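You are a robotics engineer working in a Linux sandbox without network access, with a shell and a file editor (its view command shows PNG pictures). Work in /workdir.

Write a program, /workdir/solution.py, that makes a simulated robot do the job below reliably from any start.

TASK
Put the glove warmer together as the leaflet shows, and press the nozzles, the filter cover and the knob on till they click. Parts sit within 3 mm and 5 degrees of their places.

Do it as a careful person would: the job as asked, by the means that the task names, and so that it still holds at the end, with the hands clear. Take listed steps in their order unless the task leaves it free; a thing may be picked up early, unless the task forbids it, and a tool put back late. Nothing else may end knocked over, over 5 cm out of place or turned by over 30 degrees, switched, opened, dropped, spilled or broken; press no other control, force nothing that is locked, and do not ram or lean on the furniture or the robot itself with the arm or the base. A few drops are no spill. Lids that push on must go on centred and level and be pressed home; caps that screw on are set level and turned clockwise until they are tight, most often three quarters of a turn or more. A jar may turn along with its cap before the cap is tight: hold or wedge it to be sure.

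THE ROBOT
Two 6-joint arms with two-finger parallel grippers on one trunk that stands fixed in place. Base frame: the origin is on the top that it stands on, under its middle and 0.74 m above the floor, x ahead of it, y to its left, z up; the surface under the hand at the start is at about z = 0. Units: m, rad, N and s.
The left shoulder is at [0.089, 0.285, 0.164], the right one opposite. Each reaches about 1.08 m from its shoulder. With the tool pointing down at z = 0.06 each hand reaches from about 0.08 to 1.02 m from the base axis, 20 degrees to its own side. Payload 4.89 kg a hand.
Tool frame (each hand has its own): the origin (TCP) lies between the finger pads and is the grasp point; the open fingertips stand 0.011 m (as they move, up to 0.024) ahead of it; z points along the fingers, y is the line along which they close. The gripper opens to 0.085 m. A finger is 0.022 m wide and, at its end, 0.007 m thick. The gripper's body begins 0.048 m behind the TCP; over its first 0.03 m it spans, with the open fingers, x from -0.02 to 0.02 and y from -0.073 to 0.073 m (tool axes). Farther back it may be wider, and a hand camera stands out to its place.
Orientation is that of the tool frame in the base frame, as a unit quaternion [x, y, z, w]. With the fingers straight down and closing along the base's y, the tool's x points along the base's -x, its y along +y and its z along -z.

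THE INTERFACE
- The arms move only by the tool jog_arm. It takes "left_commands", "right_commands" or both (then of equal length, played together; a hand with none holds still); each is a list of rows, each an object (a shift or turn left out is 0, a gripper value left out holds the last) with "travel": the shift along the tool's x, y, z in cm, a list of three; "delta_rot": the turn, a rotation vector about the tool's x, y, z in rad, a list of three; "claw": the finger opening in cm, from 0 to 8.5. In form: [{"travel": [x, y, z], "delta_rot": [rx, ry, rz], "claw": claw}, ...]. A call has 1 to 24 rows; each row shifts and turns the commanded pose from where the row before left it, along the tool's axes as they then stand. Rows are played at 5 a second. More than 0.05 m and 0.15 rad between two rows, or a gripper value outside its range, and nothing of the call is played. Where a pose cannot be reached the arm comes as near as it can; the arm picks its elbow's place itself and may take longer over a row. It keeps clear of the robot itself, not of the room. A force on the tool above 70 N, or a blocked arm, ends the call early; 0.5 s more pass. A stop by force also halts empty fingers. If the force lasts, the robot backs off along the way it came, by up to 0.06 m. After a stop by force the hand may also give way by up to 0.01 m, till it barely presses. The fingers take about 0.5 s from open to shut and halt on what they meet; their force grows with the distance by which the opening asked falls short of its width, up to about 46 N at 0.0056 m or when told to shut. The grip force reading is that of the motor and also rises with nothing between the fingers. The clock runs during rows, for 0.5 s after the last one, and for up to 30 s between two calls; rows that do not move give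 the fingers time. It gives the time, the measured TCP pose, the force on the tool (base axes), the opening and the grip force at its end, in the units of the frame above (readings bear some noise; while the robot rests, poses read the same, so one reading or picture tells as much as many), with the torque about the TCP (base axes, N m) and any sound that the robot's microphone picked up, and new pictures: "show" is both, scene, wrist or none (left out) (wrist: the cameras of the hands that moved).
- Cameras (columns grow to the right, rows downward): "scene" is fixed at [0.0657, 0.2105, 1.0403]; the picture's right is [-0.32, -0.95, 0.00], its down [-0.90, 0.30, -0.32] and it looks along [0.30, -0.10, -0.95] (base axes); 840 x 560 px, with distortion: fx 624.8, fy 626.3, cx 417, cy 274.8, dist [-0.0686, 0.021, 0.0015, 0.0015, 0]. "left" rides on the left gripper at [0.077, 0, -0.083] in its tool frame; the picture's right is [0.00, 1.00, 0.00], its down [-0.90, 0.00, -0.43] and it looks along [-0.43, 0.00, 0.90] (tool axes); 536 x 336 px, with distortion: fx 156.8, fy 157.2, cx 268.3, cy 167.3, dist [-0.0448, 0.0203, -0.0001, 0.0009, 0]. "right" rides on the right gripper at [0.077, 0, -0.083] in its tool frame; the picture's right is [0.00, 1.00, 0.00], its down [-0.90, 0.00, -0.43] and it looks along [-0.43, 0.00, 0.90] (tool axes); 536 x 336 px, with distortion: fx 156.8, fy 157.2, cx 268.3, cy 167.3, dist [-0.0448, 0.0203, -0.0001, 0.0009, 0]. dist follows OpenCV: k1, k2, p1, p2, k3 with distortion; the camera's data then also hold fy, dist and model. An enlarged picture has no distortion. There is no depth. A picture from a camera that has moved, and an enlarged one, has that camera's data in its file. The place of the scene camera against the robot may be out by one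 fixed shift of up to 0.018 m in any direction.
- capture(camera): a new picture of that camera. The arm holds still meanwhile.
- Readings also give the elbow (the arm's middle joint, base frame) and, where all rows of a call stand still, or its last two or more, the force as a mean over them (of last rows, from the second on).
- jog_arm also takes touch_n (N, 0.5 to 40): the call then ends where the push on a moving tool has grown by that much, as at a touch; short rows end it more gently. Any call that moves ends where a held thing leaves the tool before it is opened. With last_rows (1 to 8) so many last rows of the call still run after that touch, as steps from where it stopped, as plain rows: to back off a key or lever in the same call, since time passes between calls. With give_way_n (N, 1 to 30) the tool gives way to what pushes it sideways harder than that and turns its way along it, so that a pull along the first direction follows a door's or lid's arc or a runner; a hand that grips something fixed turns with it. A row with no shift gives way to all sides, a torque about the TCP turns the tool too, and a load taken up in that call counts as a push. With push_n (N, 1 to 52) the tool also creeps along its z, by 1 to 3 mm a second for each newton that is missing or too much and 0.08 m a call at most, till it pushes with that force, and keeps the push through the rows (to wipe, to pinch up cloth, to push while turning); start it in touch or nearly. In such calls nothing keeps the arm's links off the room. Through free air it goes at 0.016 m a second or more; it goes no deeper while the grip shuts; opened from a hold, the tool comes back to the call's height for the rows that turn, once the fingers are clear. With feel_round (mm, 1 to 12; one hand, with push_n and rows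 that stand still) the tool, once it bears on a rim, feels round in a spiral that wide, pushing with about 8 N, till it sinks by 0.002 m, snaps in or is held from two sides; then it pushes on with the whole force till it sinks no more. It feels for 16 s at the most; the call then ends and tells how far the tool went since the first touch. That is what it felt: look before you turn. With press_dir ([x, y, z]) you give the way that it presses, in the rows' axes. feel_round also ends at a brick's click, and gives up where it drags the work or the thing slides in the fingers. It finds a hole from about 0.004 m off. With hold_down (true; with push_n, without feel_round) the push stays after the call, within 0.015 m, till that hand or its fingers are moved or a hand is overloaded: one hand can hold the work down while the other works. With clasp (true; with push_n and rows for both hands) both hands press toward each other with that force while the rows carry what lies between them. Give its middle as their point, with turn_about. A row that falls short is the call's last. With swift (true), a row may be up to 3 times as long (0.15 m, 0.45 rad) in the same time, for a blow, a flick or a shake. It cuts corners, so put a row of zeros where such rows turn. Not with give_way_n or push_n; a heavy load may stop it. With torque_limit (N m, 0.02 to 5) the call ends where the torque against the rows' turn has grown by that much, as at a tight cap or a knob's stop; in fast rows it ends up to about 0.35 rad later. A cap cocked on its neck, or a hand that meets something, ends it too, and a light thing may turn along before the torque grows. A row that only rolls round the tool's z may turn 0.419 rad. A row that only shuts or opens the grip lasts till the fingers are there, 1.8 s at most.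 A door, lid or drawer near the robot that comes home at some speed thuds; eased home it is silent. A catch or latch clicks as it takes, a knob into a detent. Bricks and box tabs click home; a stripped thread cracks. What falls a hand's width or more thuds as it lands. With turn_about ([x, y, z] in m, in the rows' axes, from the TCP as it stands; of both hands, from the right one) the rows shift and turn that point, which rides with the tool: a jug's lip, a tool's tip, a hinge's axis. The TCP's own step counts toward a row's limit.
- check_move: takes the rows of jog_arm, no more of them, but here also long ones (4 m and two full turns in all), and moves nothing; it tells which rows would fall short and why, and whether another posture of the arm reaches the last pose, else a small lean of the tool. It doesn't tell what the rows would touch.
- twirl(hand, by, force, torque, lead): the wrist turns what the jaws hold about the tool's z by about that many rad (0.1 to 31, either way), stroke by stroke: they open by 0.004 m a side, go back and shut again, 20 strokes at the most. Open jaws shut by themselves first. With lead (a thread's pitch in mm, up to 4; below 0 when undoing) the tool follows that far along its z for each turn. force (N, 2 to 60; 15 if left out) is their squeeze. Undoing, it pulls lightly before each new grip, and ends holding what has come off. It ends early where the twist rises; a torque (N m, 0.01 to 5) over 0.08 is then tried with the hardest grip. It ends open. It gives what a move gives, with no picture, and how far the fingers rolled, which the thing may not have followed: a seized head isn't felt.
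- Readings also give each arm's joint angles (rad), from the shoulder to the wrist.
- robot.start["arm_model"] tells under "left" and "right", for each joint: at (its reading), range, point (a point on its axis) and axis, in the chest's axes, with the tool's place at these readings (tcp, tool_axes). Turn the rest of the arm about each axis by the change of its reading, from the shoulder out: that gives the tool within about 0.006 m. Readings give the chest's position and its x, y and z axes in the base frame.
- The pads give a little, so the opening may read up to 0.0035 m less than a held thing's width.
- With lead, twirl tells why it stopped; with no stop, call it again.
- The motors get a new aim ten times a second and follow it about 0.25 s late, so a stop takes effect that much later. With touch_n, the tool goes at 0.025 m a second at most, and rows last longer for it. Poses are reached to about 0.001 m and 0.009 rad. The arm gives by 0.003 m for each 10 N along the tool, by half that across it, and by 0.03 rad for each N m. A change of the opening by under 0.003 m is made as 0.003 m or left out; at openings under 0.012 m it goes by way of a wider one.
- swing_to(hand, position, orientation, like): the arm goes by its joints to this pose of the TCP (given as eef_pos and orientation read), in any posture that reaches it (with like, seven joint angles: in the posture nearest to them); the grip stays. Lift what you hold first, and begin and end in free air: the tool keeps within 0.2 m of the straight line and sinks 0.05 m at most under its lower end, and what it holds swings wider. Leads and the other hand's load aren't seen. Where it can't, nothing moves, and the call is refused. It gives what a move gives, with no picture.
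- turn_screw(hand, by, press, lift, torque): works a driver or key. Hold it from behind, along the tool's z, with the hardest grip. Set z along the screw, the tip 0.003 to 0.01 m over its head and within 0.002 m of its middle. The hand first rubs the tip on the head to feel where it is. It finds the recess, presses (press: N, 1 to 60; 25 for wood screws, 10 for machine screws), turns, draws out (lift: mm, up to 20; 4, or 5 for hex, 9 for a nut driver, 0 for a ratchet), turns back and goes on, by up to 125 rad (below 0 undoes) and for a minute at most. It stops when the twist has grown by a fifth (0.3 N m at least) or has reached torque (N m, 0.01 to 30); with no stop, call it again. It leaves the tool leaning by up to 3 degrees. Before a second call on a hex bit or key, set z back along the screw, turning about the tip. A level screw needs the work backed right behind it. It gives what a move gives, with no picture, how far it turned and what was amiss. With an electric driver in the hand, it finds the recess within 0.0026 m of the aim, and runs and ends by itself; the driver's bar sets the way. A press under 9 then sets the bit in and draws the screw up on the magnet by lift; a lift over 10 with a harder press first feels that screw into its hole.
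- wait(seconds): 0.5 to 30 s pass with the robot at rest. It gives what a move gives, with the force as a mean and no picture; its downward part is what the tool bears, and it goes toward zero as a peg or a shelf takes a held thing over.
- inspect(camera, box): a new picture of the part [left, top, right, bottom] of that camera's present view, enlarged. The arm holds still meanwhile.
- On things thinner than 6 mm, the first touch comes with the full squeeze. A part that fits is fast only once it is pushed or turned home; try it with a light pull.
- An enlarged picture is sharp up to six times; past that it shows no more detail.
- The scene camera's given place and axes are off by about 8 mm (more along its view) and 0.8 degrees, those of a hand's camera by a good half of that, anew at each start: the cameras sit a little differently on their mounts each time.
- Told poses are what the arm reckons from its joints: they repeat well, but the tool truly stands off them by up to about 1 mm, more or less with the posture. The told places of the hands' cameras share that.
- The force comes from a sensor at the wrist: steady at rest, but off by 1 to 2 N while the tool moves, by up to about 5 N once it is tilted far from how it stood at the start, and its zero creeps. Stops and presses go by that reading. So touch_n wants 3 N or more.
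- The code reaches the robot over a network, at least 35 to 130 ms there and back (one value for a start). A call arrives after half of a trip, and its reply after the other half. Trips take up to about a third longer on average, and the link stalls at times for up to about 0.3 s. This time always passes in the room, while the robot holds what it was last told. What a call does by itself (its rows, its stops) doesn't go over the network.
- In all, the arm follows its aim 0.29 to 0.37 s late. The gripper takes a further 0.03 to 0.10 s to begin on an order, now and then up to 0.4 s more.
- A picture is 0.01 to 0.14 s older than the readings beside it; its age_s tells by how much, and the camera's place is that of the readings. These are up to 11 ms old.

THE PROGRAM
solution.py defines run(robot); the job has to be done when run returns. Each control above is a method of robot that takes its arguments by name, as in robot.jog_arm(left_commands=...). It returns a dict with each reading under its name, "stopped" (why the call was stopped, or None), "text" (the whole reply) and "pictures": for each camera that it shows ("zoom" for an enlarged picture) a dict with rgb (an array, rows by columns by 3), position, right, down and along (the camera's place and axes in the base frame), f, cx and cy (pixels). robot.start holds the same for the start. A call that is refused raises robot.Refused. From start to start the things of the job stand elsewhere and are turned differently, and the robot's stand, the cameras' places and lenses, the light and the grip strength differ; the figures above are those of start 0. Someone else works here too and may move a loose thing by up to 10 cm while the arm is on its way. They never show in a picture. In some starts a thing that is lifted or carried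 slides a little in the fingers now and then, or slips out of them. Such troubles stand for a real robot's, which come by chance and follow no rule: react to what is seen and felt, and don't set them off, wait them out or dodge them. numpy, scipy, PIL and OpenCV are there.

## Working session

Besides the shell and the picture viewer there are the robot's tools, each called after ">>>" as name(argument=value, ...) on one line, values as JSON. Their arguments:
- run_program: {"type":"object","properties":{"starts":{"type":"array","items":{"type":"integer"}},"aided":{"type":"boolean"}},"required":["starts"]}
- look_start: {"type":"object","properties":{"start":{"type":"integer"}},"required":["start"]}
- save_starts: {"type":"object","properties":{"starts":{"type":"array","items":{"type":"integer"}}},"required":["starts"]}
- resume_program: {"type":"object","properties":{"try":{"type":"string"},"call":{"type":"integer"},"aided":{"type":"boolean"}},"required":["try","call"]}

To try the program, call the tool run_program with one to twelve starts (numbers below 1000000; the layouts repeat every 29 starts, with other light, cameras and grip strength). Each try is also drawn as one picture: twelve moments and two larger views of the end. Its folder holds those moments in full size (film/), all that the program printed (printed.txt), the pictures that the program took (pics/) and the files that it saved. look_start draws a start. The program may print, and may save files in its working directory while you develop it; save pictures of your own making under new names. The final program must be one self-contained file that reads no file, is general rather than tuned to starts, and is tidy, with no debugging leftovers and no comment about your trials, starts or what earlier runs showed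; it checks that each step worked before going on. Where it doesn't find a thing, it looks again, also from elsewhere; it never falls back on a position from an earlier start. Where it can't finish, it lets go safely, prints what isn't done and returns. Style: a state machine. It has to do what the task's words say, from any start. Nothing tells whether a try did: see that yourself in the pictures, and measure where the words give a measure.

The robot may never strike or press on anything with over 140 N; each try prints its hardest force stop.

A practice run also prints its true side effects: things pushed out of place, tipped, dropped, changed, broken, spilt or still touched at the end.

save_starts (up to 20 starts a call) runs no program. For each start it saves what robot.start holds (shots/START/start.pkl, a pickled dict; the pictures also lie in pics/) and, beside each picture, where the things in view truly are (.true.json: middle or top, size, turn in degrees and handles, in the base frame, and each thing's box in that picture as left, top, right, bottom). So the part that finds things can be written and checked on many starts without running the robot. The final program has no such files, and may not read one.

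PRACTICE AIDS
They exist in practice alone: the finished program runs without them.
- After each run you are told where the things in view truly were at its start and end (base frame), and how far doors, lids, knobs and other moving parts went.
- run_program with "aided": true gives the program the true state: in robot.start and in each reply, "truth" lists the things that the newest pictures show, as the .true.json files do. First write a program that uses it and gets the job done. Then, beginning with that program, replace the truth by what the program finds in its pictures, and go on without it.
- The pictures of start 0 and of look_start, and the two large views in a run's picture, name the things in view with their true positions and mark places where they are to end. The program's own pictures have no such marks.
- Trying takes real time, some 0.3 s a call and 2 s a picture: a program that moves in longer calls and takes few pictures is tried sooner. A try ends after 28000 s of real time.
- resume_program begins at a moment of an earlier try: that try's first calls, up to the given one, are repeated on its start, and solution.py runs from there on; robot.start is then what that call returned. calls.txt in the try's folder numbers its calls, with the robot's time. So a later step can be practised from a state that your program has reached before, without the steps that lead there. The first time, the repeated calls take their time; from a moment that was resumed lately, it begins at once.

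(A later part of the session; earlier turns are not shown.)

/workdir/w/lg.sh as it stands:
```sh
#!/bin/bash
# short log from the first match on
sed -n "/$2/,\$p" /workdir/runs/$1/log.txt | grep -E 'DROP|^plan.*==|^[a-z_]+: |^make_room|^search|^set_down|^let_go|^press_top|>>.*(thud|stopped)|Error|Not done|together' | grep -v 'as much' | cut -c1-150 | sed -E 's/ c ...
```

>>> run_program(starts=[58,64,67,69,77,79,80,81], aided=true)

```text
start 58: the program ran to its end; ended at 980 s after 641 calls; force stops 0; side effects: none; picture: runs/030_start58/film.png
truly, at the start (base frame, m): warmer base middle [0.329, 0.164, 0.04], turned -93.0 degrees; short tube middle [0.241, 0.386, 0.056], turned -88.0 degrees; long tube middle [0.439, 0.394, 0.083], turned -88.0 degrees; long tube middle [0.373, 0.391, 0.083], turned -88.0 degrees; short tube middle [0.307, 0.388, 0.056], turned -88.0 degrees; air filter middle [0.187, 0.486, 0.014], turned -85.0 degrees; drip tray middle [0.393, -0.062, 0.01], turned -87.0 degrees; nozzle middle [0.265, -0.175, 0.024], turned -75.0 degrees; nozzle middle [0.139, 0.015, 0.03], turned -97.0 degrees; nozzle middle [0.22, -0.084, 0.03], turned -106.0 degrees; nozzle middle [0.318, -0.071, 0.024], turned -110.0 degrees; filter cover middle [0.34, 0.491, 0.01], turned -85.0 degrees; timer knob middle [0.455, -0.206, 0.01], turned -117.0 degrees; leaflet middle [0.574, 0.064, 0.133], turned -96.0 degrees; tube holder middle [0.34, 0.39, 0.011], turned -88.0 degrees; leaflet middle [0.851, 0.15, 0.133], turned 90.0 degrees
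truly, at the end (base frame, m): warmer base middle [0.329, 0.164, 0.04], turned -93.0 degrees; short tube middle [0.376, 0.273, 0.105], turned 129.0 degrees; long tube middle [0.368, 0.125, 0.132], turned -130.0 degrees; long tube middle [0.373, 0.199, 0.132], turned -42.0 degrees; short tube middle [0.365, 0.051, 0.105], turned -151.0 degrees; drip tray middle [0.292, 0.158, 0.065], turned -92.0 degrees; nozzle middle [0.365, 0.051, 0.164], turned -38.0 degrees; nozzle middle [0.372, 0.199, 0.225], turned -109.0 degrees; nozzle middle [0.368, 0.125, 0.225], turned -78.0 degrees; nozzle middle [0.377, 0.274, 0.165], turned -106.0 degrees; filter cover middle [0.298, 0.266, 0.079], turned -68.0 degrees; timer knob middle [0.288, 0.058, 0.067], turned -79.0 degrees
approach: the long tube has been moved
align: the place of the long tube can't be made out
align: the place of the long tube can't be made out
align: the place of the long tube can't be made out
align: the place of the long tube can't be made out
The glove warmer is put together.

start 64: the program ran to its end; ended at 631 s after 465 calls; force stops 0; side effects: none; picture: runs/030_start64/film.png
truly, at the start (base frame, m): warmer base middle [0.272, 0.158, 0.04], turned -79.0 degrees; short tube middle [0.201, 0.38, 0.056], turned -87.0 degrees; long tube middle [0.398, 0.39, 0.083], turned -87.0 degrees; long tube middle [0.333, 0.387, 0.083], turned -87.0 degrees; short tube middle [0.267, 0.384, 0.056], turned -87.0 degrees; air filter middle [0.181, 0.503, 0.014], turned -57.0 degrees; drip tray middle [0.422, -0.048, 0.01], turned -89.0 degrees; nozzle middle [0.125, -0.149, 0.024], turned -95.0 degrees; nozzle middle [0.218, -0.076, 0.03], turned -85.0 degrees; nozzle middle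 [0.342, -0.166, 0.03], turned -64.0 degrees; nozzle middle [0.321, -0.093, 0.024], turned -74.0 degrees; filter cover middle [0.404, 0.506, 0.01], turned -96.0 degrees; timer knob middle [0.323, -0.257, 0.01], turned -82.0 degrees; leaflet middle [0.607, 0.111, 0.133], turned -87.0 degrees; leaflet middle [0.851, 0.15, 0.133], turned 90.0 degrees
truly, at the end (base frame, m): warmer base middle [0.272, 0.158, 0.04], turned -79.0 degrees; short tube middle [0.291, 0.275, 0.105], turned -37.0 degrees; long tube middle [0.321, 0.13, 0.132], turned -136.0 degrees; long tube middle [0.305, 0.202, 0.132], turned -127.0 degrees; short tube middle [0.334, 0.057, 0.105], turned -126.0 degrees; drip tray middle [0.238, 0.143, 0.065], turned -79.0 degrees; nozzle middle [0.334, 0.057, 0.164], turned -115.0 degrees; nozzle middle [0.305, 0.202, 0.226], turned -44.0 degrees; nozzle middle [0.32, 0.13, 0.225], turned -43.0 degrees; nozzle middle [0.291, 0.275, 0.165], turned -23.0 degrees; filter cover middle [0.218, 0.249, 0.079], turned -155.0 degrees; timer knob middle [0.258, 0.045, 0.067], turned -70.0 degrees
The glove warmer is put together.

start 67: the program ran to its end; ended at 708 s after 487 calls; force stops 0; side effects: none; picture: runs/030_start67/film.png
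truly, at the start (base frame, m): warmer base middle [0.322, 0.155, 0.04], turned -95.0 degrees; short tube middle [0.206, 0.378, 0.056], turned -88.0 degrees; long tube middle [0.404, 0.386, 0.083], turned -88.0 degrees; long tube middle [0.338, 0.383, 0.083], turned -88.0 degrees; short tube middle [0.272, 0.381, 0.056], turned -88.0 degrees; air filter middle [0.223, 0.509, 0.014], turned -118.0 degrees; drip tray middle [0.416, -0.096, 0.01], turned -80.0 degrees; nozzle middle [0.273, -0.201, 0.024], turned -58.0 degrees; nozzle middle [0.166, -0.068, 0.03], turned -72.0 degrees; nozzle middle [0.248, -0.085, 0.03], turned -97.0 degrees; nozzle middle [0.346, -0.048, 0.024], turned -85.0 degrees; filter cover middle [0.434, 0.483, 0.01], turned -106.0 degrees; timer knob middle [0.363, -0.228, 0.01], turned -64.0 degrees; leaflet middle [0.576, 0.055, 0.133], turned -93.0 degrees; leaflet middle [0.851, 0.15, 0.133], turned 90.0 degrees; tube holder middle [0.305, 0.382, 0.011], turned -88.0 degrees
truly, at the end (base frame, m): warmer base middle [0.322, 0.155, 0.04], turned -95.0 degrees; short tube middle [0.373, 0.262, 0.105], turned 98.0 degrees; long tube middle [0.36, 0.114, 0.132], turned -133.0 degrees; long tube middle [0.366, 0.189, 0.132], turned -132.0 degrees; short tube middle [0.354, 0.041, 0.105], turned -149.0 degrees; drip tray middle [0.285, 0.151, 0.065], turned -95.0 degrees; nozzle middle [0.354, 0.041, 0.165], turned -27.0 degrees; nozzle middle [0.366, 0.189, 0.226], turned -25.0 degrees; nozzle middle [0.36, 0.114, 0.226], turned -76.0 degrees; nozzle middle [0.374, 0.262, 0.165], turned -100.0 degrees; filter cover middle [0.295, 0.258, 0.079], turned -140.0 degrees; timer knob middle [0.277, 0.05, 0.067], turned -24.0 degrees
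The glove warmer is put together.

start 69: the program ran to its end; ended at 1117 s after 729 calls; force stops 0; side effects: none; picture: runs/030_start69/film.png
truly, at the start (base frame, m): warmer base middle [0.276, 0.123, 0.04], turned -88.0 degrees; short tube middle [0.259, 0.359, 0.056], turned -82.0 degrees; long tube middle [0.455, 0.385, 0.083], turned -82.0 degrees; long tube middle [0.39, 0.376, 0.083], turned -82.0 degrees; short tube middle [0.324, 0.367, 0.056], turned -82.0 degrees; air filter middle [0.297, 0.483, 0.014], turned -58.0 degrees; drip tray middle [0.43, -0.075, 0.01], turned -95.0 degrees; nozzle middle [0.234, -0.161, 0.024], turned -85.0 degrees; nozzle middle [0.153, 0.04, 0.03], turned -95.0 degrees; nozzle middle [0.238, -0.073, 0.03], turned -102.0 degrees; nozzle middle [0.41, 0.064, 0.024], turned -70.0 degrees; filter cover middle [0.422, 0.498, 0.01], turned -122.0 degrees; timer knob middle [0.41, -0.196, 0.01], turned -93.0 degrees; tube holder middle [0.357, 0.372, 0.011], turned -82.0 degrees; leaflet middle [0.599, 0.046, 0.133], turned -96.0 degrees; leaflet middle [0.851, 0.15, 0.133], turned 90.0 degrees
truly, at the end (base frame, m): warmer base middle [0.275, 0.123, 0.04], turned -88.0 degrees; short tube middle [0.313, 0.235, 0.105], turned -40.0 degrees; long tube middle [0.319, 0.087, 0.132], turned -143.0 degrees; long tube middle [0.316, 0.161, 0.132], turned -130.0 degrees; short tube middle [0.321, 0.013, 0.105], turned -141.0 degrees; air filter middle [0.236, 0.221, 0.069], turned 174.0 degrees; drip tray middle [0.239, 0.113, 0.065], turned -88.0 degrees; nozzle middle [0.313, 0.235, 0.165], turned -23.0 degrees; nozzle middle [0.319, 0.087, 0.226], turned -114.0 degrees; nozzle middle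 [0.316, 0.161, 0.225], turned -59.0 degrees; nozzle middle [0.32, 0.013, 0.165], turned -82.0 degrees; filter cover middle [0.236, 0.221, 0.079], turned -179.0 degrees; timer knob middle [0.244, 0.014, 0.067], turned -52.0 degrees
carry: there is no room to put the long tube down
carry: there is no room to put the long tube down
carry: there is no room to put the long tube down
grasp: the teal nozzle isn't between the open fingers
insert: the teal nozzle doesn't go in
The glove warmer is put together.

start 77: the program ran to its end; ended at 700 s after 488 calls; force stops 0; side effects: none; picture: runs/030_start77/film.png
truly, at the start (base frame, m): warmer base middle [0.285, 0.141, 0.04], turned -89.0 degrees; short tube middle [0.174, 0.386, 0.056], turned -96.0 degrees; long tube middle [0.371, 0.366, 0.083], turned -96.0 degrees; long tube middle [0.306, 0.372, 0.083], turned -96.0 degrees; short tube middle [0.24, 0.379, 0.056], turned -96.0 degrees; air filter middle [0.235, 0.494, 0.014], turned -122.0 degrees; drip tray middle [0.399, -0.084, 0.01], turned -89.0 degrees; nozzle middle [0.112, -0.096, 0.024], turned -77.0 degrees; nozzle middle [0.255, -0.089, 0.03], turned -75.0 degrees; nozzle middle [0.32, -0.122, 0.03], turned -94.0 degrees; nozzle middle [0.323, -0.061, 0.024], turned -94.0 degrees; filter cover middle [0.394, 0.495, 0.01], turned -103.0 degrees; timer knob middle [0.278, -0.206, 0.01], turned -72.0 degrees; leaflet middle [0.595, 0.073, 0.133], turned -93.0 degrees; tube holder middle [0.273, 0.376, 0.011], turned -96.0 degrees
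truly, at the end (base frame, m): warmer base middle [0.285, 0.141, 0.04], turned -89.0 degrees; short tube middle [0.324, 0.253, 0.105], turned -56.0 degrees; long tube middle [0.328, 0.105, 0.132], turned -146.0 degrees; long tube middle [0.327, 0.179, 0.132], turned -146.0 degrees; short tube middle [0.329, 0.031, 0.105], turned -155.0 degrees; air filter middle [0.248, 0.24, 0.069], turned 129.0 degrees; drip tray middle [0.249, 0.133, 0.065], turned -89.0 degrees; nozzle middle [0.324, 0.253, 0.165], turned -77.0 degrees; nozzle middle [0.327, 0.105, 0.225], turned -65.0 degrees; nozzle middle [0.326, 0.179, 0.225], turned -64.0 degrees; nozzle middle [0.329, 0.031, 0.165], turned -93.0 degrees; filter cover middle [0.248, 0.24, 0.079], turned -156.0 degrees; timer knob middle [0.252, 0.032, 0.067], turned -25.0 degrees
approach: the teal nozzle has been moved
The glove warmer is put together.

start 79: the program ran to its end; ended at 692 s after 489 calls; force stops 0; side effects: none; picture: runs/030_start79/film.png
truly, at the start (base frame, m): warmer base middle [0.278, 0.16, 0.04], turned -91.0 degrees; short tube middle [0.202, 0.37, 0.056], turned -91.0 degrees; long tube middle [0.4, 0.368, 0.083], turned -91.0 degrees; long tube middle [0.334, 0.368, 0.083], turned -91.0 degrees; short tube middle [0.268, 0.369, 0.056], turned -91.0 degrees; drip tray middle [0.415, -0.016, 0.01], turned -76.0 degrees; nozzle middle [0.202, -0.123, 0.024], turned -74.0 degrees; nozzle middle [0.224, -0.051, 0.03], turned -109.0 degrees; nozzle middle [0.329, -0.174, 0.03], turned -120.0 degrees; nozzle middle [0.336, -0.058, 0.024], turned -86.0 degrees; filter cover middle [0.395, 0.47, 0.01], turned -68.0 degrees; timer knob middle [0.394, -0.244, 0.01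], turned -120.0 degrees; leaflet middle [0.596, 0.046, 0.133], turned -98.0 degrees; leaflet middle [0.851, 0.15, 0.133], turned 90.0 degrees; tube holder middle [0.301, 0.369, 0.011], turned -91.0 degrees
truly, at the end (base frame, m): warmer base middle [0.278, 0.16, 0.04], turned -91.0 degrees; short tube middle [0.322, 0.27, 0.105], turned -52.0 degrees; long tube middle [0.318, 0.122, 0.132], turned -132.0 degrees; long tube middle [0.32, 0.196, 0.132], turned -131.0 degrees; short tube middle [0.317, 0.048, 0.105], turned -142.0 degrees; drip tray middle [0.241, 0.154, 0.065], turned -91.0 degrees; nozzle middle [0.322, 0.27, 0.164], turned 35.0 degrees; nozzle middle [0.319, 0.196, 0.225], turned -69.0 degrees; nozzle middle [0.318, 0.122, 0.225], turned -102.0 degrees; nozzle middle [0.317, 0.047, 0.164], turned -77.0 degrees; filter cover middle [0.245, 0.261, 0.079], turned -99.0 degrees; timer knob middle [0.239, 0.053, 0.067], turned -70.0 degrees
insert: the drip tray doesn't go in
The glove warmer is put together.

start 80: the program ran to its end; ended at 816 s after 568 calls; force stops 0; side effects: none; picture: runs/030_start80/film.png
truly, at the start (base frame, m): warmer base middle [0.246, 0.143, 0.04], turned -97.0 degrees; short tube middle [0.205, 0.383, 0.056], turned -93.0 degrees; long tube middle [0.402, 0.372, 0.083], turned -93.0 degrees; long tube middle [0.337, 0.376, 0.083], turned -93.0 degrees; short tube middle [0.271, 0.38, 0.056], turned -93.0 degrees; air filter middle [0.227, 0.512, 0.014], turned -114.0 degrees; drip tray middle [0.412, -0.029, 0.01], turned -122.0 degrees; nozzle middle [0.335, -0.177, 0.024], turned -55.0 degrees; nozzle middle [0.204, -0.065, 0.03], turned -93.0 degrees; nozzle middle [0.412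, -0.134, 0.03], turned -103.0 degrees; nozzle middle [0.299, -0.104, 0.024], turned -118.0 degrees; filter cover middle [0.432, 0.479, 0.01], turned -121.0 degrees; timer knob middle [0.459, -0.207, 0.01], turned -92.0 degrees; leaflet middle [0.596, 0.042, 0.133], turned -91.0 degrees; tube holder middle [0.304, 0.378, 0.011], turned -93.0 degrees
truly, at the end (base frame, m): warmer base middle [0.246, 0.143, 0.04], turned -97.0 degrees; short tube middle [0.301, 0.248, 0.105], turned -70.0 degrees; long tube middle [0.282, 0.101, 0.132], turned -138.0 degrees; long tube middle [0.292, 0.174, 0.132], turned -144.0 degrees; short tube middle [0.273, 0.027, 0.105], turned -164.0 degrees; drip tray middle [0.209, 0.14, 0.065], turned -97.0 degrees; nozzle middle [0.301, 0.248, 0.164], turned -2.0 degrees; nozzle middle [0.292, 0.174, 0.225], turned -62.0 degrees; nozzle middle [0.282, 0.102, 0.225], turned -42.0 degrees; nozzle middle [0.273, 0.027, 0.164], turned -115.0 degrees; filter cover middle [0.223, 0.247, 0.079], turned -169.0 degrees; timer knob middle [0.197, 0.04, 0.067], turned -57.0 degrees
carry: stopped in row 9 (right hand): the held thing left the tool; the commanded pose is now the measured one
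The glove warmer is put together.

start 81: the program ran to its end; ended at 694 s after 502 calls; force stops 0; side effects: none; picture: runs/030_start81/film.png
truly, at the start (base frame, m): warmer base middle [0.254, 0.128, 0.04], turned -86.0 degrees; short tube middle [0.214, 0.387, 0.056], turned -90.0 degrees; long tube middle [0.412, 0.386, 0.083], turned -90.0 degrees; long tube middle [0.346, 0.386, 0.083], turned -90.0 degrees; short tube middle [0.28, 0.387, 0.056], turned -90.0 degrees; air filter middle [0.34, 0.482, 0.014], turned -103.0 degrees; drip tray middle [0.431, -0.033, 0.01], turned -72.0 degrees; nozzle middle [0.156, -0.164, 0.024], turned -69.0 degrees; nozzle middle [0.232, -0.068, 0.03], turned -66.0 degrees; nozzle middle [0.307, -0.155, 0.03], turned -102.0 degrees; nozzle middle [0.339, -0.098, 0.024], turned -91.0 degrees; filter cover middle [0.467, 0.48, 0.01], turned -76.0 degrees; timer knob middle [0.442, -0.14, 0.01], turned -123.0 degrees; leaflet middle [0.597, 0.086, 0.133], turned -89.0 degrees; tube holder middle [0.313, 0.387, 0.011], turned -90.0 degrees; leaflet middle [0.851, 0.15, 0.133], turned 90.0 degrees
truly, at the end (base frame, m): warmer base middle [0.253, 0.128, 0.04], turned -86.0 degrees; short tube middle [0.286, 0.242, 0.105], turned -66.0 degrees; long tube middle [0.298, 0.094, 0.132], turned -146.0 degrees; long tube middle [0.292, 0.168, 0.132], turned -136.0 degrees; short tube middle [0.303, 0.02, 0.105], turned -155.0 degrees; air filter middle [0.211, 0.225, 0.069], turned -179.0 degrees; drip tray middle [0.218, 0.117, 0.065], turned -86.0 degrees; nozzle middle [0.304, 0.02, 0.164], turned -96.0 degrees; nozzle middle [0.292, 0.168, 0.225], turned -32.0 degrees; nozzle middle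 [0.298, 0.094, 0.225], turned -78.0 degrees; nozzle middle [0.286, 0.242, 0.164], turned -47.0 degrees; filter cover middle [0.21, 0.225, 0.079], turned -121.0 degrees; timer knob middle [0.226, 0.018, 0.067], turned -92.0 degrees
grasp: the teal nozzle didn't come along
The glove warmer is put together.
```

```bash
cd /workdir && grep -h -A1 'STILL' runs/030_*/log.txt | grep sup | awk '{print $2,$3,$5,$7}' | sort -k3 -n | head -8; echo; sed -n '/== long tube/,/== short tube/p' runs/030_start58/log.txt | grep -v STILL | cut -c1-150 | head -70
```

```text
teal nozzle 0.53 1.00
long tube 0.56 0.55
teal nozzle 0.62 1.00
teal nozzle 0.68 0.64
teal nozzle 0.68 1.00
teal nozzle 0.71 1.00
teal nozzle 0.72 1.00
drip tray 0.75 1.00

plan [220-219] t=345.3 cpu 0.5 == long tube left cost 0.2 lean 0 pick -160 at [0.438 0.394 0.006] 
    #223 base(1) sup 0.90 sight 0.58 moved -0.1 0.1 yaw -92.91 | err 0.3 -0.3 yaw -93.0
    #223 long tube sup 0.23 sight 1.00 moved -12.4 14.1 4.5 tilt 157.5 | err 11.2 -21.4 -13.5 tilt 0
    #223 long tube sup 0.78 sight 1.00 moved -19.6 35.9 13.8 tilt 3.0 | err 4.0 0.3 -4.2 tilt 0
    #225 long tube sup 0.93 sight 1.00 moved 0.4 -0.0 0.0 tilt 0.0 | err -0.5 0.1 0.0 tilt 0
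    #229 long tube sup 0.85 sight 1.00 moved -0.3 -0.0 0.0 tilt 0.0 | err -0.8 0.1 0.0 tilt 0
grasp [226-231] t=363.7 cpu 0.1 gap 0.0304
    #235 base(1) sup 0.98 sight 0.37 moved -0.1 -0.1 yaw -92.82 | err 0.3 -0.4 yaw -93.0
    #237 long tube sup 0.71 sight 0.78 moved -0.2 -0.4 -0.0 tilt 0.1 | err 0.1 -0.2 0.1 tilt 0
    #237 long tube sup 0.71 sight 0.79 moved 0.0 -0.4 -0.3 tilt 0.1 | err 0.3 -0.3 -0.2 tilt 0
    #237 long tube sup 0.71 sight 0.79 moved 0.1 -0.4 -0.4 tilt 0.2 | err 0.4 -0.3 -0.3 tilt 0
    #237 long tube sup 0.48 sight 0.83 moved 0.4 -0.3 -17.0 tilt 3.0 | err 0.7 -0.3 -16.9 tilt 0
    #237 long tube sup 0.50 sight 0.83 moved 0.3 -0.3 -16.9 tilt 2.9 | err 0.6 -0.3 -16.8 tilt 0
    #237 long tube sup 0.47 sight 0.83 moved 0.5 -0.4 -17.3 tilt 2.8 | err 0.8 -0.4 -17.2 tilt 0
    #237 long tube sup 0.44 sight 0.75 moved 2.2 -0.3 5.1 tilt 3.1 | err 2.3 -1.0 5.2 tilt 0
    #242 base(1) sup 0.87 sight 0.60 moved -0.2 -0.1 yaw -92.85 | err 0.0 -0.5 yaw -93.0
insert [238-242] t=378.8 cpu 0.1 off -0.2 0.1 -0.1 rot -0.0 -0.1 -0.1 F [-0.3 -0.5  0.7] -> PRESS
    peak [-3.0, 1.4, 15.9] at 0.2 0.0 0.0 end 0.2 0.0 0.0 4 False
press [243-246] t=384.2 cpu 0.0 off -0.2 0.1 -0.1 rot -0.0 -0.1 -0.1 F [-0.3 -0.5  1. ] -> RELEASE
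    #250 long tube sup 0.66 sight 1.00 moved 0.6 -0.0 0.0 tilt 0.0 | err -0.1 -0.4 -0.0 tilt 0
plan [251-250] t=388.3 cpu 12.0 == long tube left cost 2.9 lean 70 pick -51 at [0.363 0.4   0.118] ASIDE
    #255 base(1) sup 1.00 sight 0.03 moved 0.0 0.1 yaw -92.84 | err 0.3 -0.4 yaw -93.0
    #257 long tube sup 0.47 sight 0.48 moved -1.1 9.2 -1.6 tilt 148.9 | err 22.5 -26.4 -19.6 tilt 0
    #257 long tube sup 0.22 sight 0.72 moved -1.1 1.3 -6.2 tilt 30.4 | err 22.5 -34.3 -24.2 tilt 0
    #259 long tube sup 0.50 sight 0.80 moved -21.6 24.4 -0.1 tilt 178.2 | err 0.9 -2.1 -19.8 tilt 0
    #259 long tube sup 0.38 sight 0.80 moved -9.8 12.5 -3.1 tilt 21.2 | err 12.7 -13.9 -22.7 tilt 0
    #261 long tube sup 0.58 sight 0.83 moved -0.8 2.1 -2.8 tilt 177.5 | err 0.1 -0.0 -22.6 tilt 0
    #261 long tube sup 0.38 sight 0.94 moved -0.7 1.8 0.9 tilt 0.8 | err 0.3 -0.3 -18.8 tilt 0
    #263 long tube sup 0.54 sight 0.85 moved -0.6 0.7 -0.5 tilt 176.5 | err -0.5 0.7 -23.1 tilt 0
    #263 long tube sup 0.50 sight 0.94 moved -0.1 -0.1 0.0 tilt 1.2 | err 0.0 -0.1 -22.6 tilt 0
plan [264-263] t=415.4 cpu 26.9 == long tube left cost 2.2 lean -90 pick -53 at [0.374 0.388 0.137] ASIDE
    #267 base(1) sup 0.88 sight 0.20 moved -0.1 -2.0 yaw -92.72 | err 0.1 -2.5 yaw -93.0
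    #269 long tube sup 0.54 sight 0.36 moved 0.5 -0.8 -3.6 tilt 178.8 | err 0.0 -0.1 -26.7 tilt 0
    #269 long tube sup 0.35 sight 0.67 moved 1.2 16.9 1.6 tilt 15.6 | err 0.7 17.5 -21.4 tilt 0
    #271 long tube sup 0.62 sight 0.36 moved -0.2 -0.0 3.5 tilt 178.3 | err -0.2 -0.2 -23.2 tilt 0
    #271 long tube sup 0.38 sight 0.74 moved -0.4 -2.8 13.0 tilt 10.1 | err -0.4 -2.9 -13.7 tilt 0
    #273 long tube sup 0.66 sight 0.36 moved 0.6 0.9 -0.5 tilt 179.2 | err 0.4 0.7 -23.7 tilt 0
    #273 long tube sup 0.39 sight 0.72 moved -0.3 -0.6 1.7 tilt 3.1 | err -0.5 -0.7 -21.5 tilt 0
    #278 long tube sup 0.56 sight 0.55 moved 0.5 0.5 -2.0 tilt 178.9 | err 0.9 1.2 -25.7 tilt 0
    #278 long tube sup 0.33 sight 0.81 moved 0.8 2.8 2.5 tilt 6.9 | err 1.2 3.5 -21.2 tilt 0
grasp [274-280] t=468.0 cpu 0.1 gap 0.0316
    #284 long tube sup 0.69 sight 0.34 moved -0.6 -0.2 -0.0 tilt 89.9 | err 23.7 -0.2 0.9 tilt 91
    #284 long tube sup 0.75 sight 0.34 moved -0.8 -0.2 -2.2 tilt 89.6 | err 21.5 -0.2 1.2 tilt 91
    #284 long tube sup 0.75 sight 0.34 moved -0.9 -0.2 -2.2 tilt 89.5 | err 21.5 -0.3 1.2 tilt 91
    #284 long tube sup 0.84 sight 0.34 moved -0.6 -0.2 -16.9 tilt 89.4 | err 6.9 -0.3 1.0 tilt 91
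    #284 long tube sup 0.88 sight 0.33 moved -0.7 -0.2 -18.1 tilt 89.2 | err 5.6 -0.2 1.0 tilt 91
    #284 long tube sup 0.89 sight 0.32 moved -0.4 -0.2 -26.0 tilt 89.0 | err -2.3 -0.2 0.8 tilt 91
    #284 long tube sup 0.79 sight 0.35 moved -0.8 -0.2 -2.4 tilt 89.5 | err 21.3 -0.3 1.2 tilt 91
set_down [285-286] t=481.4 cpu 0.0 off -0.0 -0.4 1.0 rot 0.0 -0.1 -0.0 F [-0.2 -0.5  0.9] -> RELEASE
    #290 long tube sup 0.64 sight 1.00 moved -9.8 0.8 -0.2 tilt 91.4 | err 14.2 -0.2 0.7 tilt 90
    #290 long tube sup 0.38 sight 1.00 moved -5.3 0.8 0.4 tilt 89.3 | err 18.7 -0.2 1.3 tilt 90
plan [291-290] t=485.6 cpu 0.8 == long tube left cost 2.5 lean -30 pick -177 at [0.453 0.541 0.018] 
    #294 base(1) sup 0.99 sight 0.28 moved -0.3 -0.4 yaw -92.64 | err -0.1 -0.9 yaw -93.0
    #296 long tube sup 0.90 sight 0.58 moved -0.7 -0.2 1.4 tilt 89.8 | err 13.4 -0.4 2.2 tilt 90
    #296 long tube sup 0.97 sight 0.92 moved -10.2 -0.4 2.6 tilt 88.1 | err 4.0 -0.6 3.4 tilt 90
    #298 long tube sup 0.96 sight 0.93 moved -0.2 0.1 -0.0 tilt 88.2 | err 3.9 -0.5 3.3 tilt 90
    #298 long tube sup 0.77 sight 1.00 moved -5.2 -0.0 -0.2 tilt 84.4 | err -1.2 -0.6 3.1 tilt 90
plan [299-298] t=494.9 cpu 0.3 == long tube left cost 3.1 lean 50 pick 179 at [0.597 0.541 0.016] 
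    #301 base(1) sup 0.00 sight 0.00 moved 0.0 0.0 yaw -92.82 | err 0.3 -0.4 yaw -93.0
    #303 long tube sup 0.58 sight 1.00 moved -1.6 0.3 -1.4 tilt 87.9 | err 2.3 -0.2 1.9 tilt 90
    #303 long tube sup 0.83 sight 1.00 moved 8.2 0.8 -2.6 tilt 91.6 | err 12.1 0.2 0.7 tilt 90
    #305 long tube sup 0.78 sight 1.00 moved -0.0 -0.4 -0.0 tilt 91.5 | err 12.0 -0.2 0.7 tilt 90
    #305 long tube sup 0.55 sight 1.00 moved -2.3 -0.4 0.0 tilt 86.7 | err 9.7 -0.2 0.7 tilt 90
plan [306-305] t=503.3 cpu 0.8 == long tube left cost 2.6 lean -30 pick -177 at [0.451 0.541 0.018] 
    #308 base(1) sup 1.00 sight 0.29 moved 0.6 0.4 yaw -92.67 | err 0.8 -0.1 yaw -93.0
    #310 long tube sup 0.92 sight 0.55 moved 2.0 -0.3 1.4 tilt 89.9 | err 14.0 -0.5 2.1 tilt 90
    #310 long tube sup 0.97 sight 0.92 moved -8.2 -0.4 2.4 tilt 88.3 | err 3.8 -0.6 3.1 tilt 90
    #312 long tube sup 0.97 sight 0.92 moved -0.1 -0.0 -0.1 tilt 88.3 | err 3.7 -0.6 3.0 tilt 90
    #312 long tube sup 0.69 sight 0.74 moved -1.0 0.0 -1.2 tilt 89.1 | err 2.9 -0.5 1.9 tilt 90
plan [313-312] t=512.1 cpu 0.3 == long tube left cost 3.2 lean 50 pick 179 at [0.597 0.541 0.016] 
```

```bash
cd /workdir && sed -n '/== long tube/,/== short tube/p' runs/030_start69/log.txt | grep -vE 'STILL|^recover' | cut -c1-150 | head -60; echo; sed -n '/== drip tray/,/== long tube/p' runs/030_start79/log.txt | grep -v STILL | cut -c1-150 | head -40
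```

```text
plan [192-191] t=291.2 cpu 0.2 == long tube left cost 0.2 lean 0 pick -170 at [0.455 0.385 0.006] 
    #195 base(1) sup 0.95 sight 0.17 moved 1.1 -0.5 yaw -87.74 | err -0.3 -0.5 yaw -88.0
    #197 long tube sup 0.99 sight 1.00 moved -0.7 0.2 0.0 tilt 0.0 | err -0.5 -0.2 0.0 tilt 0
    #201 long tube sup 0.93 sight 0.91 moved 0.1 0.2 0.0 tilt 0.0 | err -0.4 -0.0 0.0 tilt 0
grasp [198-203] t=308.3 cpu 0.1 gap 0.032
    #207 base(1) sup 0.97 sight 0.37 moved 0.6 -0.5 yaw -87.84 | err -0.8 -0.4 yaw -88.0
    #209 long tube sup 0.76 sight 0.85 moved -0.3 -0.1 0.0 tilt 0.3 | err -0.8 0.8 -0.1 tilt 0
    #209 long tube sup 0.76 sight 0.85 moved -0.4 -0.1 0.2 tilt 0.3 | err -0.9 0.8 0.1 tilt 0
    #209 long tube sup 0.76 sight 0.85 moved -0.4 -0.1 0.2 tilt 0.3 | err -0.9 0.8 0.1 tilt 0
    #209 long tube sup 0.76 sight 0.85 moved -0.3 -0.1 0.1 tilt 0.3 | err -0.9 0.8 0.0 tilt 0
    #209 long tube sup 0.40 sight 0.88 moved 0.6 0.2 -19.8 tilt 3.5 | err 0.1 0.5 -19.9 tilt 0
    #209 long tube sup 0.41 sight 0.90 moved -0.7 -0.3 -24.5 tilt 1.2 | err -1.3 0.9 -24.6 tilt 0
    #209 long tube sup 0.76 sight 0.85 moved -0.5 -0.2 0.3 tilt 0.3 | err -1.0 0.9 0.2 tilt 0
    #214 base(1) sup 0.80 sight 0.60 moved -0.6 0.3 yaw -88.00 | err -1.4 -0.2 yaw -88.0
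insert [210-214] t=323.2 cpu 0.1 off 0.1 -0.2 -0.1 rot -0.0 -0.2 0.0 F [-0.5  0.2  0.3] -> PRESS
    peak [-3.4, 2.2, 15.6] at 0.2 0.0 0.0 end 0.2 0.0 0.0 4 False
press [215-218] t=328.5 cpu 0.0 off 0.2 -0.3 -0.1 rot 0.0 -0.1 -0.1 F [-0.6  0.3  0.7] -> RELEASE
    #222 long tube sup 0.94 sight 1.00 moved 0.2 -0.4 0.0 tilt 0.0 | err -0.3 -0.3 -0.0 tilt 0
plan [223-222] t=332.5 cpu 0.2 == long tube left cost 0.2 lean 0 pick -170 at [0.39  0.376 0.006] 
    #226 base(1) sup 0.93 sight 0.44 moved 0.3 -0.0 yaw -87.90 | err -0.5 -0.5 yaw -88.0
    #228 long tube sup 0.98 sight 1.00 moved -0.8 0.2 0.0 tilt 0.0 | err -0.9 0.2 0.0 tilt 0
    #232 long tube sup 0.94 sight 1.00 moved -0.6 -0.0 0.0 tilt 0.0 | err -1.5 0.2 0.0 tilt 0
grasp [229-234] t=349.2 cpu 0.1 gap 0.032
    #238 base(1) sup 0.96 sight 0.34 moved 0.3 0.2 yaw -87.88 | err -0.5 -0.2 yaw -88.0
    #240 long tube sup 0.80 sight 0.85 moved -0.6 0.3 0.0 tilt 0.3 | err -0.4 0.1 0.0 tilt 0
    #240 long tube sup 0.81 sight 0.85 moved -0.8 0.3 0.3 tilt 0.3 | err -0.6 0.2 0.3 tilt 0
    #240 long tube sup 0.81 sight 0.85 moved -0.8 0.3 0.3 tilt 0.3 | err -0.6 0.2 0.3 tilt 0
    #240 long tube sup 0.81 sight 0.85 moved -0.7 0.3 0.3 tilt 0.3 | err -0.6 0.2 0.3 tilt 0
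    #240 long tube sup 0.45 sight 0.87 moved -0.4 0.6 -19.1 tilt 3.8 | err -0.1 0.3 -19.1 tilt 0
    #240 long tube sup 0.44 sight 0.87 moved -0.3 0.6 -19.1 tilt 3.8 | err -0.0 0.3 -19.1 tilt 0
    #240 long tube sup 0.54 sight 0.61 moved -0.9 0.2 6.8 tilt 1.2 | err -0.8 0.3 6.8 tilt 0
    #245 base(1) sup 0.73 sight 0.30 moved -0.5 0.0 yaw -88.03 | err -1.0 -0.1 yaw -88.0
insert [241-245] t=363.2 cpu 0.1 off 0.0 0.2 -0.2 rot -0.2 -0.2 -0.0 F [-0.9  0.3  0.6] -> PRESS
    peak [-3.8, -0.5, 15.7] at 0.0 0.1 0.1 end 0.0 0.1 0.1 4 False
press [246-249] t=368.5 cpu 0.0 off 0.0 0.1 -0.2 rot -0.2 -0.2 -0.0 F [-1.1  0.2  0.4] -> RELEASE
    #253 long tube sup 0.90 sight 1.00 moved 0.6 -0.3 0.0 tilt 0.0 | err -0.3 0.0 -0.0 tilt 0
plan [254-253] t=372.5 cpu 0.6 == short tube left cost 0.4 lean 0 pick -170 at [0.325 0.367 0.006] 
plan [461-460] t=695.6 cpu 0.1 == long tube left cost 0.5 lean 0 pick -100 at [0.188 0.652 0.006] 
    #464 base(1) sup 0.00 sight 0.00 moved 0.0 0.0 yaw -87.83 | err 1.1 -0.3 yaw -88.0
    #464 long tube sup 0.00 sight 1.00 moved 0.0 0.0 0.0 tilt 0.0 | err -128.0 491.1 -49.0 tilt 0
approach: the long tube has been moved
plan [467-466] t=709.9 cpu 0.0 
    #489 long tube sup 0.41 sight 0.26 moved 0.3 -5.2 0.0 tilt 0.0 | err 317.3 228.8 68.0 tilt 90
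    #489 long tube sup 0.37 sight 0.98 moved 9.0 12.4 0.0 tilt 0.0 | err -35.0 95.4 -49.0 tilt 0
    #489 long tube sup 0.50 sight 0.84 moved 6.9 1.5 0.0 tilt 0.0 | err -85.1 20.5 -49.0 tilt 0
search [467-489] t=739.5 cpu 4.8 
plan [490-489] t=739.5 cpu 13.9 == long tube left cost 3.8 lean -60 pick 102 at [0.374 0.177 0.015] ASIDE
    #494 base(1) sup 1.00 sight 0.23 moved -2.0 0.6 yaw -88.13 | err -1.0 0.3 yaw -88.0
    #494 teal nozzle sup 0.00 sight 0.92 moved 0.0 0.0 0.0 tilt 0.0 | err 39.6 -1.3 0.0 tilt 0
    #494 teal nozzle sup 0.70 sight 0.79 moved 2.1 0.9 0.0 tilt 0.0 | err -0.9 -0.1 0.0 tilt 0
    #494 teal nozzle sup 0.21 sight 0.81 moved -8.8 -2.7 0.0 tilt 0.0 | err 0.2 0.3 55.0 tilt 0
    #494 teal nozzle sup 0.00 sight 0.64 moved -20.6 1.6 -27.7 tilt 112.1 | err -23.6 4.6 -32.7 tilt 0
    #494 teal nozzle sup 0.26 sight 0.58 moved -3.6 -1.8 -0.5 tilt 76.5 | err -6.6 1.2 -5.5 tilt 0
    #494 teal nozzle sup 0.00 sight 0.78 moved 0.0 0.0 0.0 tilt 90.0 | err 13.0 -1.0 50.0 tilt 0
    #494 teal nozzle sup 0.00 sight 0.82 moved -0.0 0.0 0.0 tilt 90.0 | err 13.0 -1.0 50.0 tilt 0
    #494 teal nozzle sup 0.60 sight 0.74 moved 8.0 -1.8 -1.4 tilt 33.5 | err 1.0 1.2 1.2 tilt 0
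    #494 teal nozzle sup 0.00 sight 0.81 moved -16.6 2.6 -23.0 tilt 134.6 | err -23.6 5.6 -20.4 tilt 0
    #494 teal nozzle sup 0.12 sight 0.92 moved -11.7 14.8 -3.4 tilt 75.0 | err 9.3 5.8 -0.8 tilt 0
    #494 teal nozzle sup 0.00 sight 0.79 moved 0.0 0.0 0.0 tilt 112.0 | err 21.0 -9.0 2.6 tilt 0
    #494 teal nozzle sup 0.73 sight 0.76 moved -0.9 -3.0 -3.9 tilt 21.4 | err 0.1 0.0 2.6 tilt 0

plan [162-161] t=252.6 cpu 0.3 == drip tray left cost 1.7 lean -10 pick 103 at [ 0.414 -0.017  0.   ] 
    #167 base(1) sup 1.00 sight 0.28 moved 2.2 -0.3 yaw -91.30 | err 0.6 -1.5 yaw -91.0
    #169 drip tray sup 0.96 sight 1.00 moved 2.8 0.5 0.0 tilt 0.0 | err 1.6 -1.0 0.0 tilt 0
    #175 drip tray sup 0.78 sight 1.00 moved 0.1 -0.7 0.0 tilt 0.0 | err 1.8 -1.7 0.0 tilt 0
grasp [170-177] t=281.4 cpu 0.1 gap 0.0501
    #181 base(1) sup 0.80 sight 0.45 moved 2.2 0.5 yaw -91.26 | err 0.7 -0.6 yaw -91.0
    #183 drip tray sup 0.90 sight 0.78 moved 0.0 1.0 -0.1 tilt 0.6 | err 1.1 -1.3 0.5 tilt 0
    #183 drip tray sup 0.95 sight 0.78 moved 0.3 1.0 -0.7 tilt 0.5 | err 1.1 -1.6 -0.1 tilt 0
    #183 drip tray sup 0.95 sight 0.78 moved 0.3 1.0 -0.7 tilt 0.5 | err 1.1 -1.6 -0.1 tilt 0
    #183 drip tray sup 0.98 sight 0.78 moved 0.1 1.0 -0.8 tilt 1.4 | err 1.1 -1.4 -0.2 tilt 0
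    #183 drip tray sup 0.95 sight 0.78 moved 0.3 1.0 -0.7 tilt 0.5 | err 1.1 -1.6 -0.1 tilt 0
    #183 drip tray sup 0.95 sight 0.78 moved 0.3 1.0 -0.7 tilt 0.5 | err 1.1 -1.6 -0.1 tilt 0
    #183 drip tray sup 0.95 sight 0.78 moved 0.2 1.0 -0.6 tilt 0.5 | err 1.1 -1.6 -0.0 tilt 0
insert: the drip tray doesn't go in
recover [188-189] t=296.4 cpu 0.0 
plan [190-189] t=296.4 cpu 0.0 
    #193 base(1) sup 0.79 sight 0.45 moved -0.0 0.2 yaw -91.23 | err 0.6 -0.4 yaw -91.0
    #195 drip tray sup 0.90 sight 0.78 moved -0.1 0.1 -0.1 tilt 0.2 | err 1.1 -1.2 0.1 tilt 1
    #195 drip tray sup 0.98 sight 0.78 moved 0.1 0.1 -0.5 tilt 0.3 | err 1.1 -1.4 -0.3 tilt 1
    #195 drip tray sup 0.98 sight 0.78 moved 0.1 0.1 -0.5 tilt 0.3 | err 1.1 -1.4 -0.3 tilt 1
    #195 drip tray sup 0.97 sight 0.78 moved 0.1 0.1 -0.5 tilt 0.3 | err 1.1 -1.4 -0.3 tilt 1
    #195 drip tray sup 0.97 sight 0.78 moved 0.1 0.1 -0.5 tilt 0.3 | err 1.1 -1.4 -0.3 tilt 1
    #195 drip tray sup 0.97 sight 0.78 moved 0.1 0.1 -0.5 tilt 0.3 | err 1.1 -1.4 -0.3 tilt 1
    #195 drip tray sup 0.97 sight 0.78 moved 0.1 0.1 -0.5 tilt 0.3 | err 1.1 -1.4 -0.3 tilt 1
    #200 base(1) sup 0.80 sight 0.37 moved -0.1 -0.2 yaw -91.48 | err 0.5 -0.6 yaw -91.0
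insert [196-200] t=307.6 cpu 0.1 off 0.3 -0.0 0.7 rot -0.1 0.2 0.1 F [ 1.  -0.1  0.6] -> PRESS
    peak [-1.2, -2.0, 16.4] at 0.3 -0.3 -1.3 end 0.3 -0.3 -1.3 5 False
press [201-205] t=314.2 cpu 0.0 off 0.4 -0.4 -0.5 rot -0.3 0.2 0.1 F [0.7 0.2 1.2] -> RELEASE
    #209 drip tray sup 0.96 sight 1.00 moved 0.3 0.3 0.0 tilt 0.0 | err 0.8 -1.3 -0.0 tilt 0
plan [210-209] t=318.0 cpu 0.3 == long tube left cost 0.2 lean 0 pick -170 at [0.4   0.367 0.006] 
```

```bash
cd /workdir && grep -nE '^[a-z_]+: |^search|^plan.*==' runs/030_start58/log.txt | cut -c1-140 | head -12; grep -n -B14 -A14 'approach: the long tube has been moved' runs/030_start58/log.txt | cut -c1-150 | head -60
```

```text
13:plan [57-56] t=101.5 cpu 0.3 == air filter left cost 1.9 lean 40 pick -170 at [0.186 0.486 0.   ] 
26:plan [87-86] t=144.2 cpu 0.4 == filter cover left cost 1.7 lean 10 pick -100 at [0.339 0.492 0.   ] 
55:approach: the long tube has been moved
57:plan [93-92] t=155.2 cpu 0.4 == filter cover left cost 1.7 lean 10 pick -100 at [0.339 0.492 0.   ] 
72:plan [125-124] t=196.0 cpu 1.2 == timer knob right cost 1.6 lean 0 pick -130 at [ 0.455 -0.205  0.   ] 
92:plan [162-161] t=248.5 cpu 16.3 == teal nozzle right cost 3.0 lean 0 pick -150 at [ 0.318 -0.07   0.   ] ASIDE
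107:plan [184-183] t=296.4 cpu 0.4 == drip tray left cost 1.4 lean 10 pick 93 at [ 0.391 -0.06   0.   ] 
121:plan [220-219] t=345.3 cpu 0.5 == long tube left cost 0.2 lean 0 pick -160 at [0.438 0.394 0.006] 
142:plan [251-250] t=388.3 cpu 12.0 == long tube left cost 2.9 lean 70 pick -51 at [0.363 0.4   0.118] ASIDE
152:plan [264-263] t=415.4 cpu 26.9 == long tube left cost 2.2 lean -90 pick -53 at [0.374 0.388 0.137] ASIDE
174:plan [291-290] t=485.6 cpu 0.8 == long tube left cost 2.5 lean -30 pick -177 at [0.453 0.541 0.018] 
180:plan [299-298] t=494.9 cpu 0.3 == long tube left cost 3.1 lean 50 pick 179 at [0.597 0.541 0.016] 
41-    #90 long tube sup 0.00 sight 0.81 moved 0.0 0.0 0.0 tilt 68.0 | err 25.0 -50.0 -39.4 tilt 0
42-    #90 long tube sup 0.00 sight 0.56 moved 0.0 -0.0 -0.0 tilt 112.0 | err 25.0 -50.0 -39.4 tilt 0
43-    #90 long tube sup 0.20 sight 0.67 moved -17.3 5.0 6.8 tilt 52.0 | err -24.3 -45.0 -32.6 tilt 0
44-    #90 long tube sup 0.00 sight 0.59 moved 0.0 0.0 0.0 tilt 112.0 | err -7.0 -50.0 -39.4 tilt 0
45-    #90 long tube sup 0.00 sight 0.39 moved 0.0 0.0 0.0 tilt 68.0 | err 13.0 -78.0 -39.4 tilt 0
46-    #90 long tube sup 0.00 sight 0.28 moved 0.0 0.0 0.0 tilt 112.0 | err 13.0 -78.0 -39.4 tilt 0
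47-    #90 long tube sup 0.00 sight 0.62 moved 1.8 6.7 -0.8 tilt 39.9 | err -13.2 -27.3 -15.9 tilt 0
48-    #90 long tube sup 0.00 sight 0.44 moved 0.0 0.0 0.0 tilt 138.0 | err -15.0 -34.0 -15.1 tilt 0
49-    #90 long tube sup 0.09 sight 0.64 moved -8.7 17.2 5.0 tilt 40.5 | err 14.3 -25.8 -10.1 tilt 0
50-    #90 long tube sup 0.60 sight 0.61 moved -0.4 7.4 -2.9 tilt 134.0 | err 22.6 -35.6 -18.0 tilt 0
51-    #90 long tube sup 0.00 sight 0.30 moved 0.0 0.0 0.0 tilt 42.0 | err 33.0 -46.0 -15.1 tilt 0
52-    #90 long tube sup 0.00 sight 0.59 moved 0.0 0.0 0.0 tilt 138.0 | err 33.0 -46.0 -15.1 tilt 0
53-    #90 long tube sup 0.00 sight 0.22 moved 0.0 0.0 0.0 tilt 42.0 | err -11.0 -66.0 -15.1 tilt 0
54-    #90 long tube sup 0.00 sight 0.24 moved 0.0 0.0 0.0 tilt 138.0 | err -11.0 -66.0 -15.1 tilt 0
55:approach: the long tube has been moved
56-recover [91-92] t=155.2 cpu 0.0 
57-plan [93-92] t=155.2 cpu 0.4 == filter cover left cost 1.7 lean 10 pick -100 at [0.339 0.492 0.   ] 
58-    #95 base(1) sup 0.00 sight 0.00 moved 0.0 0.0 yaw -92.81 | err -0.1 0.0 yaw -93.0
59-    #95 long tube sup 0.59 sight 0.29 moved -3.3 0.2 0.0 tilt 0.0 | err -4.2 0.4 0.0 tilt 0
60-    #97 filter cover sup 0.93 sight 1.00 moved 0.4 -0.2 0.0 tilt 0.0 | err -0.4 0.6 0.0 tilt 0
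61-    STILL?
62-    #103 filter cover sup 0.92 sight 1.00 moved -0.1 -0.4 0.0 tilt 0.0 | err -0.5 0.1 0.0 tilt 0
63-grasp [98-105] t=172.9 cpu 0.1 gap 0.0556
64-    #109 base(1) sup 0.87 sight 0.37 moved 0.2 -0.2 yaw -92.84 | err 0.1 -0.2 yaw -93.0
65-    #111 filter cover sup 0.96 sight 0.90 moved -0.2 0.6 -0.0 tilt 0.5 | err 0.1 -0.3 0.0 tilt 0
66-    #116 base(1) sup 0.94 sight 0.42 moved 0.0 -0.3 yaw -92.96 | err 0.1 -0.6 yaw -93.0
67-insert [112-116] t=186.7 cpu 0.1 off 0.0 -0.0 1.5 rot 0.2 0.1 0.1 F [-1.2  0.2  0.9] -> PRESS
68-   >> 119 190.4 None snap
69-    peak [-4.3, 1.8, 14.9] at -0.4 0.3 -1.6 end -0.4 0.3 -1.6 4 True
```

```bash
cd /workdir && w/lg.sh 030_start69 '== short tube' 50
```

```text
plan [254-253] t=372.5 == short tube left cost 0.4 lean 0 pick -170 at [0.325 0.367 0.006] 
plan [285-284] t=414.4 == short tube left cost 0.8 lean 10 pick 170 at [0.259 0.359 0.006] 
plan [316-315] t=455.8 == orange nozzle left cost 1.0 lean 0 pick 110 at [ 0.24  -0.073  0.   ] 
plan [353-352] t=505.8 == orange nozzle left cost 1.1 lean 0 pick 160 at [0.155 0.039 0.   ] 
insert: the base has been moved
search [379-390] t=560.7 
align: the long tube has been moved
search [399-448] t=667.7 
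set_down [455-456] t=691.5 off -0.1 -0.4 0.0 rot -0.1 0.1 0.0 F [0.  0.3 0.9] -> RELEASE
plan [461-460] t=695.6 == long tube left cost 0.5 lean 0 pick -100 at [0.188 0.652 0.006] 
approach: the long tube has been moved
search [467-489] t=739.5 
plan [490-489] t=739.5 == long tube left cost 3.8 lean -60 pick 102 at [0.374 0.177 0.015] ASIDE
approach: the teal nozzle has been moved
plan [497-496] t=768.7 == long tube right cost 5.6 lean 90 pick -74 at [0.374 0.177 0.015] ASIDE
carry: there is no room to put the long tube down
set_down [536-537] t=847.8 off -0.1 0.3 -0.0 rot -0.3 0.1 -0.0 F [-3.7 -0.9  4.9] -> RELEASE
plan [542-541] t=852.3 == long tube left cost 0.2 lean 0 pick 120 at [ 0.341 -0.1    0.   ] 
plan [578-577] t=903.9 == orange nozzle right cost 0.9 lean 0 pick -150 at [ 0.42 -0.06  0.  ] 
plan [616-615] t=955.2 == teal nozzle left cost 2.1 lean -10 pick 20 at [ 0.235 -0.161  0.   ] 
plan [655-654] t=1014.5 == teal nozzle left cost 3.0 lean 20 pick 180 at [0.363 0.061 0.004] 
grasp: the teal nozzle isn't between the open fingers
plan [667-666] t=1032.9 == teal nozzle right cost 3.4 lean 20 pick 180 at [0.362 0.061 0.004] 
insert: the teal nozzle doesn't go in
The glove warmer is put together.
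```

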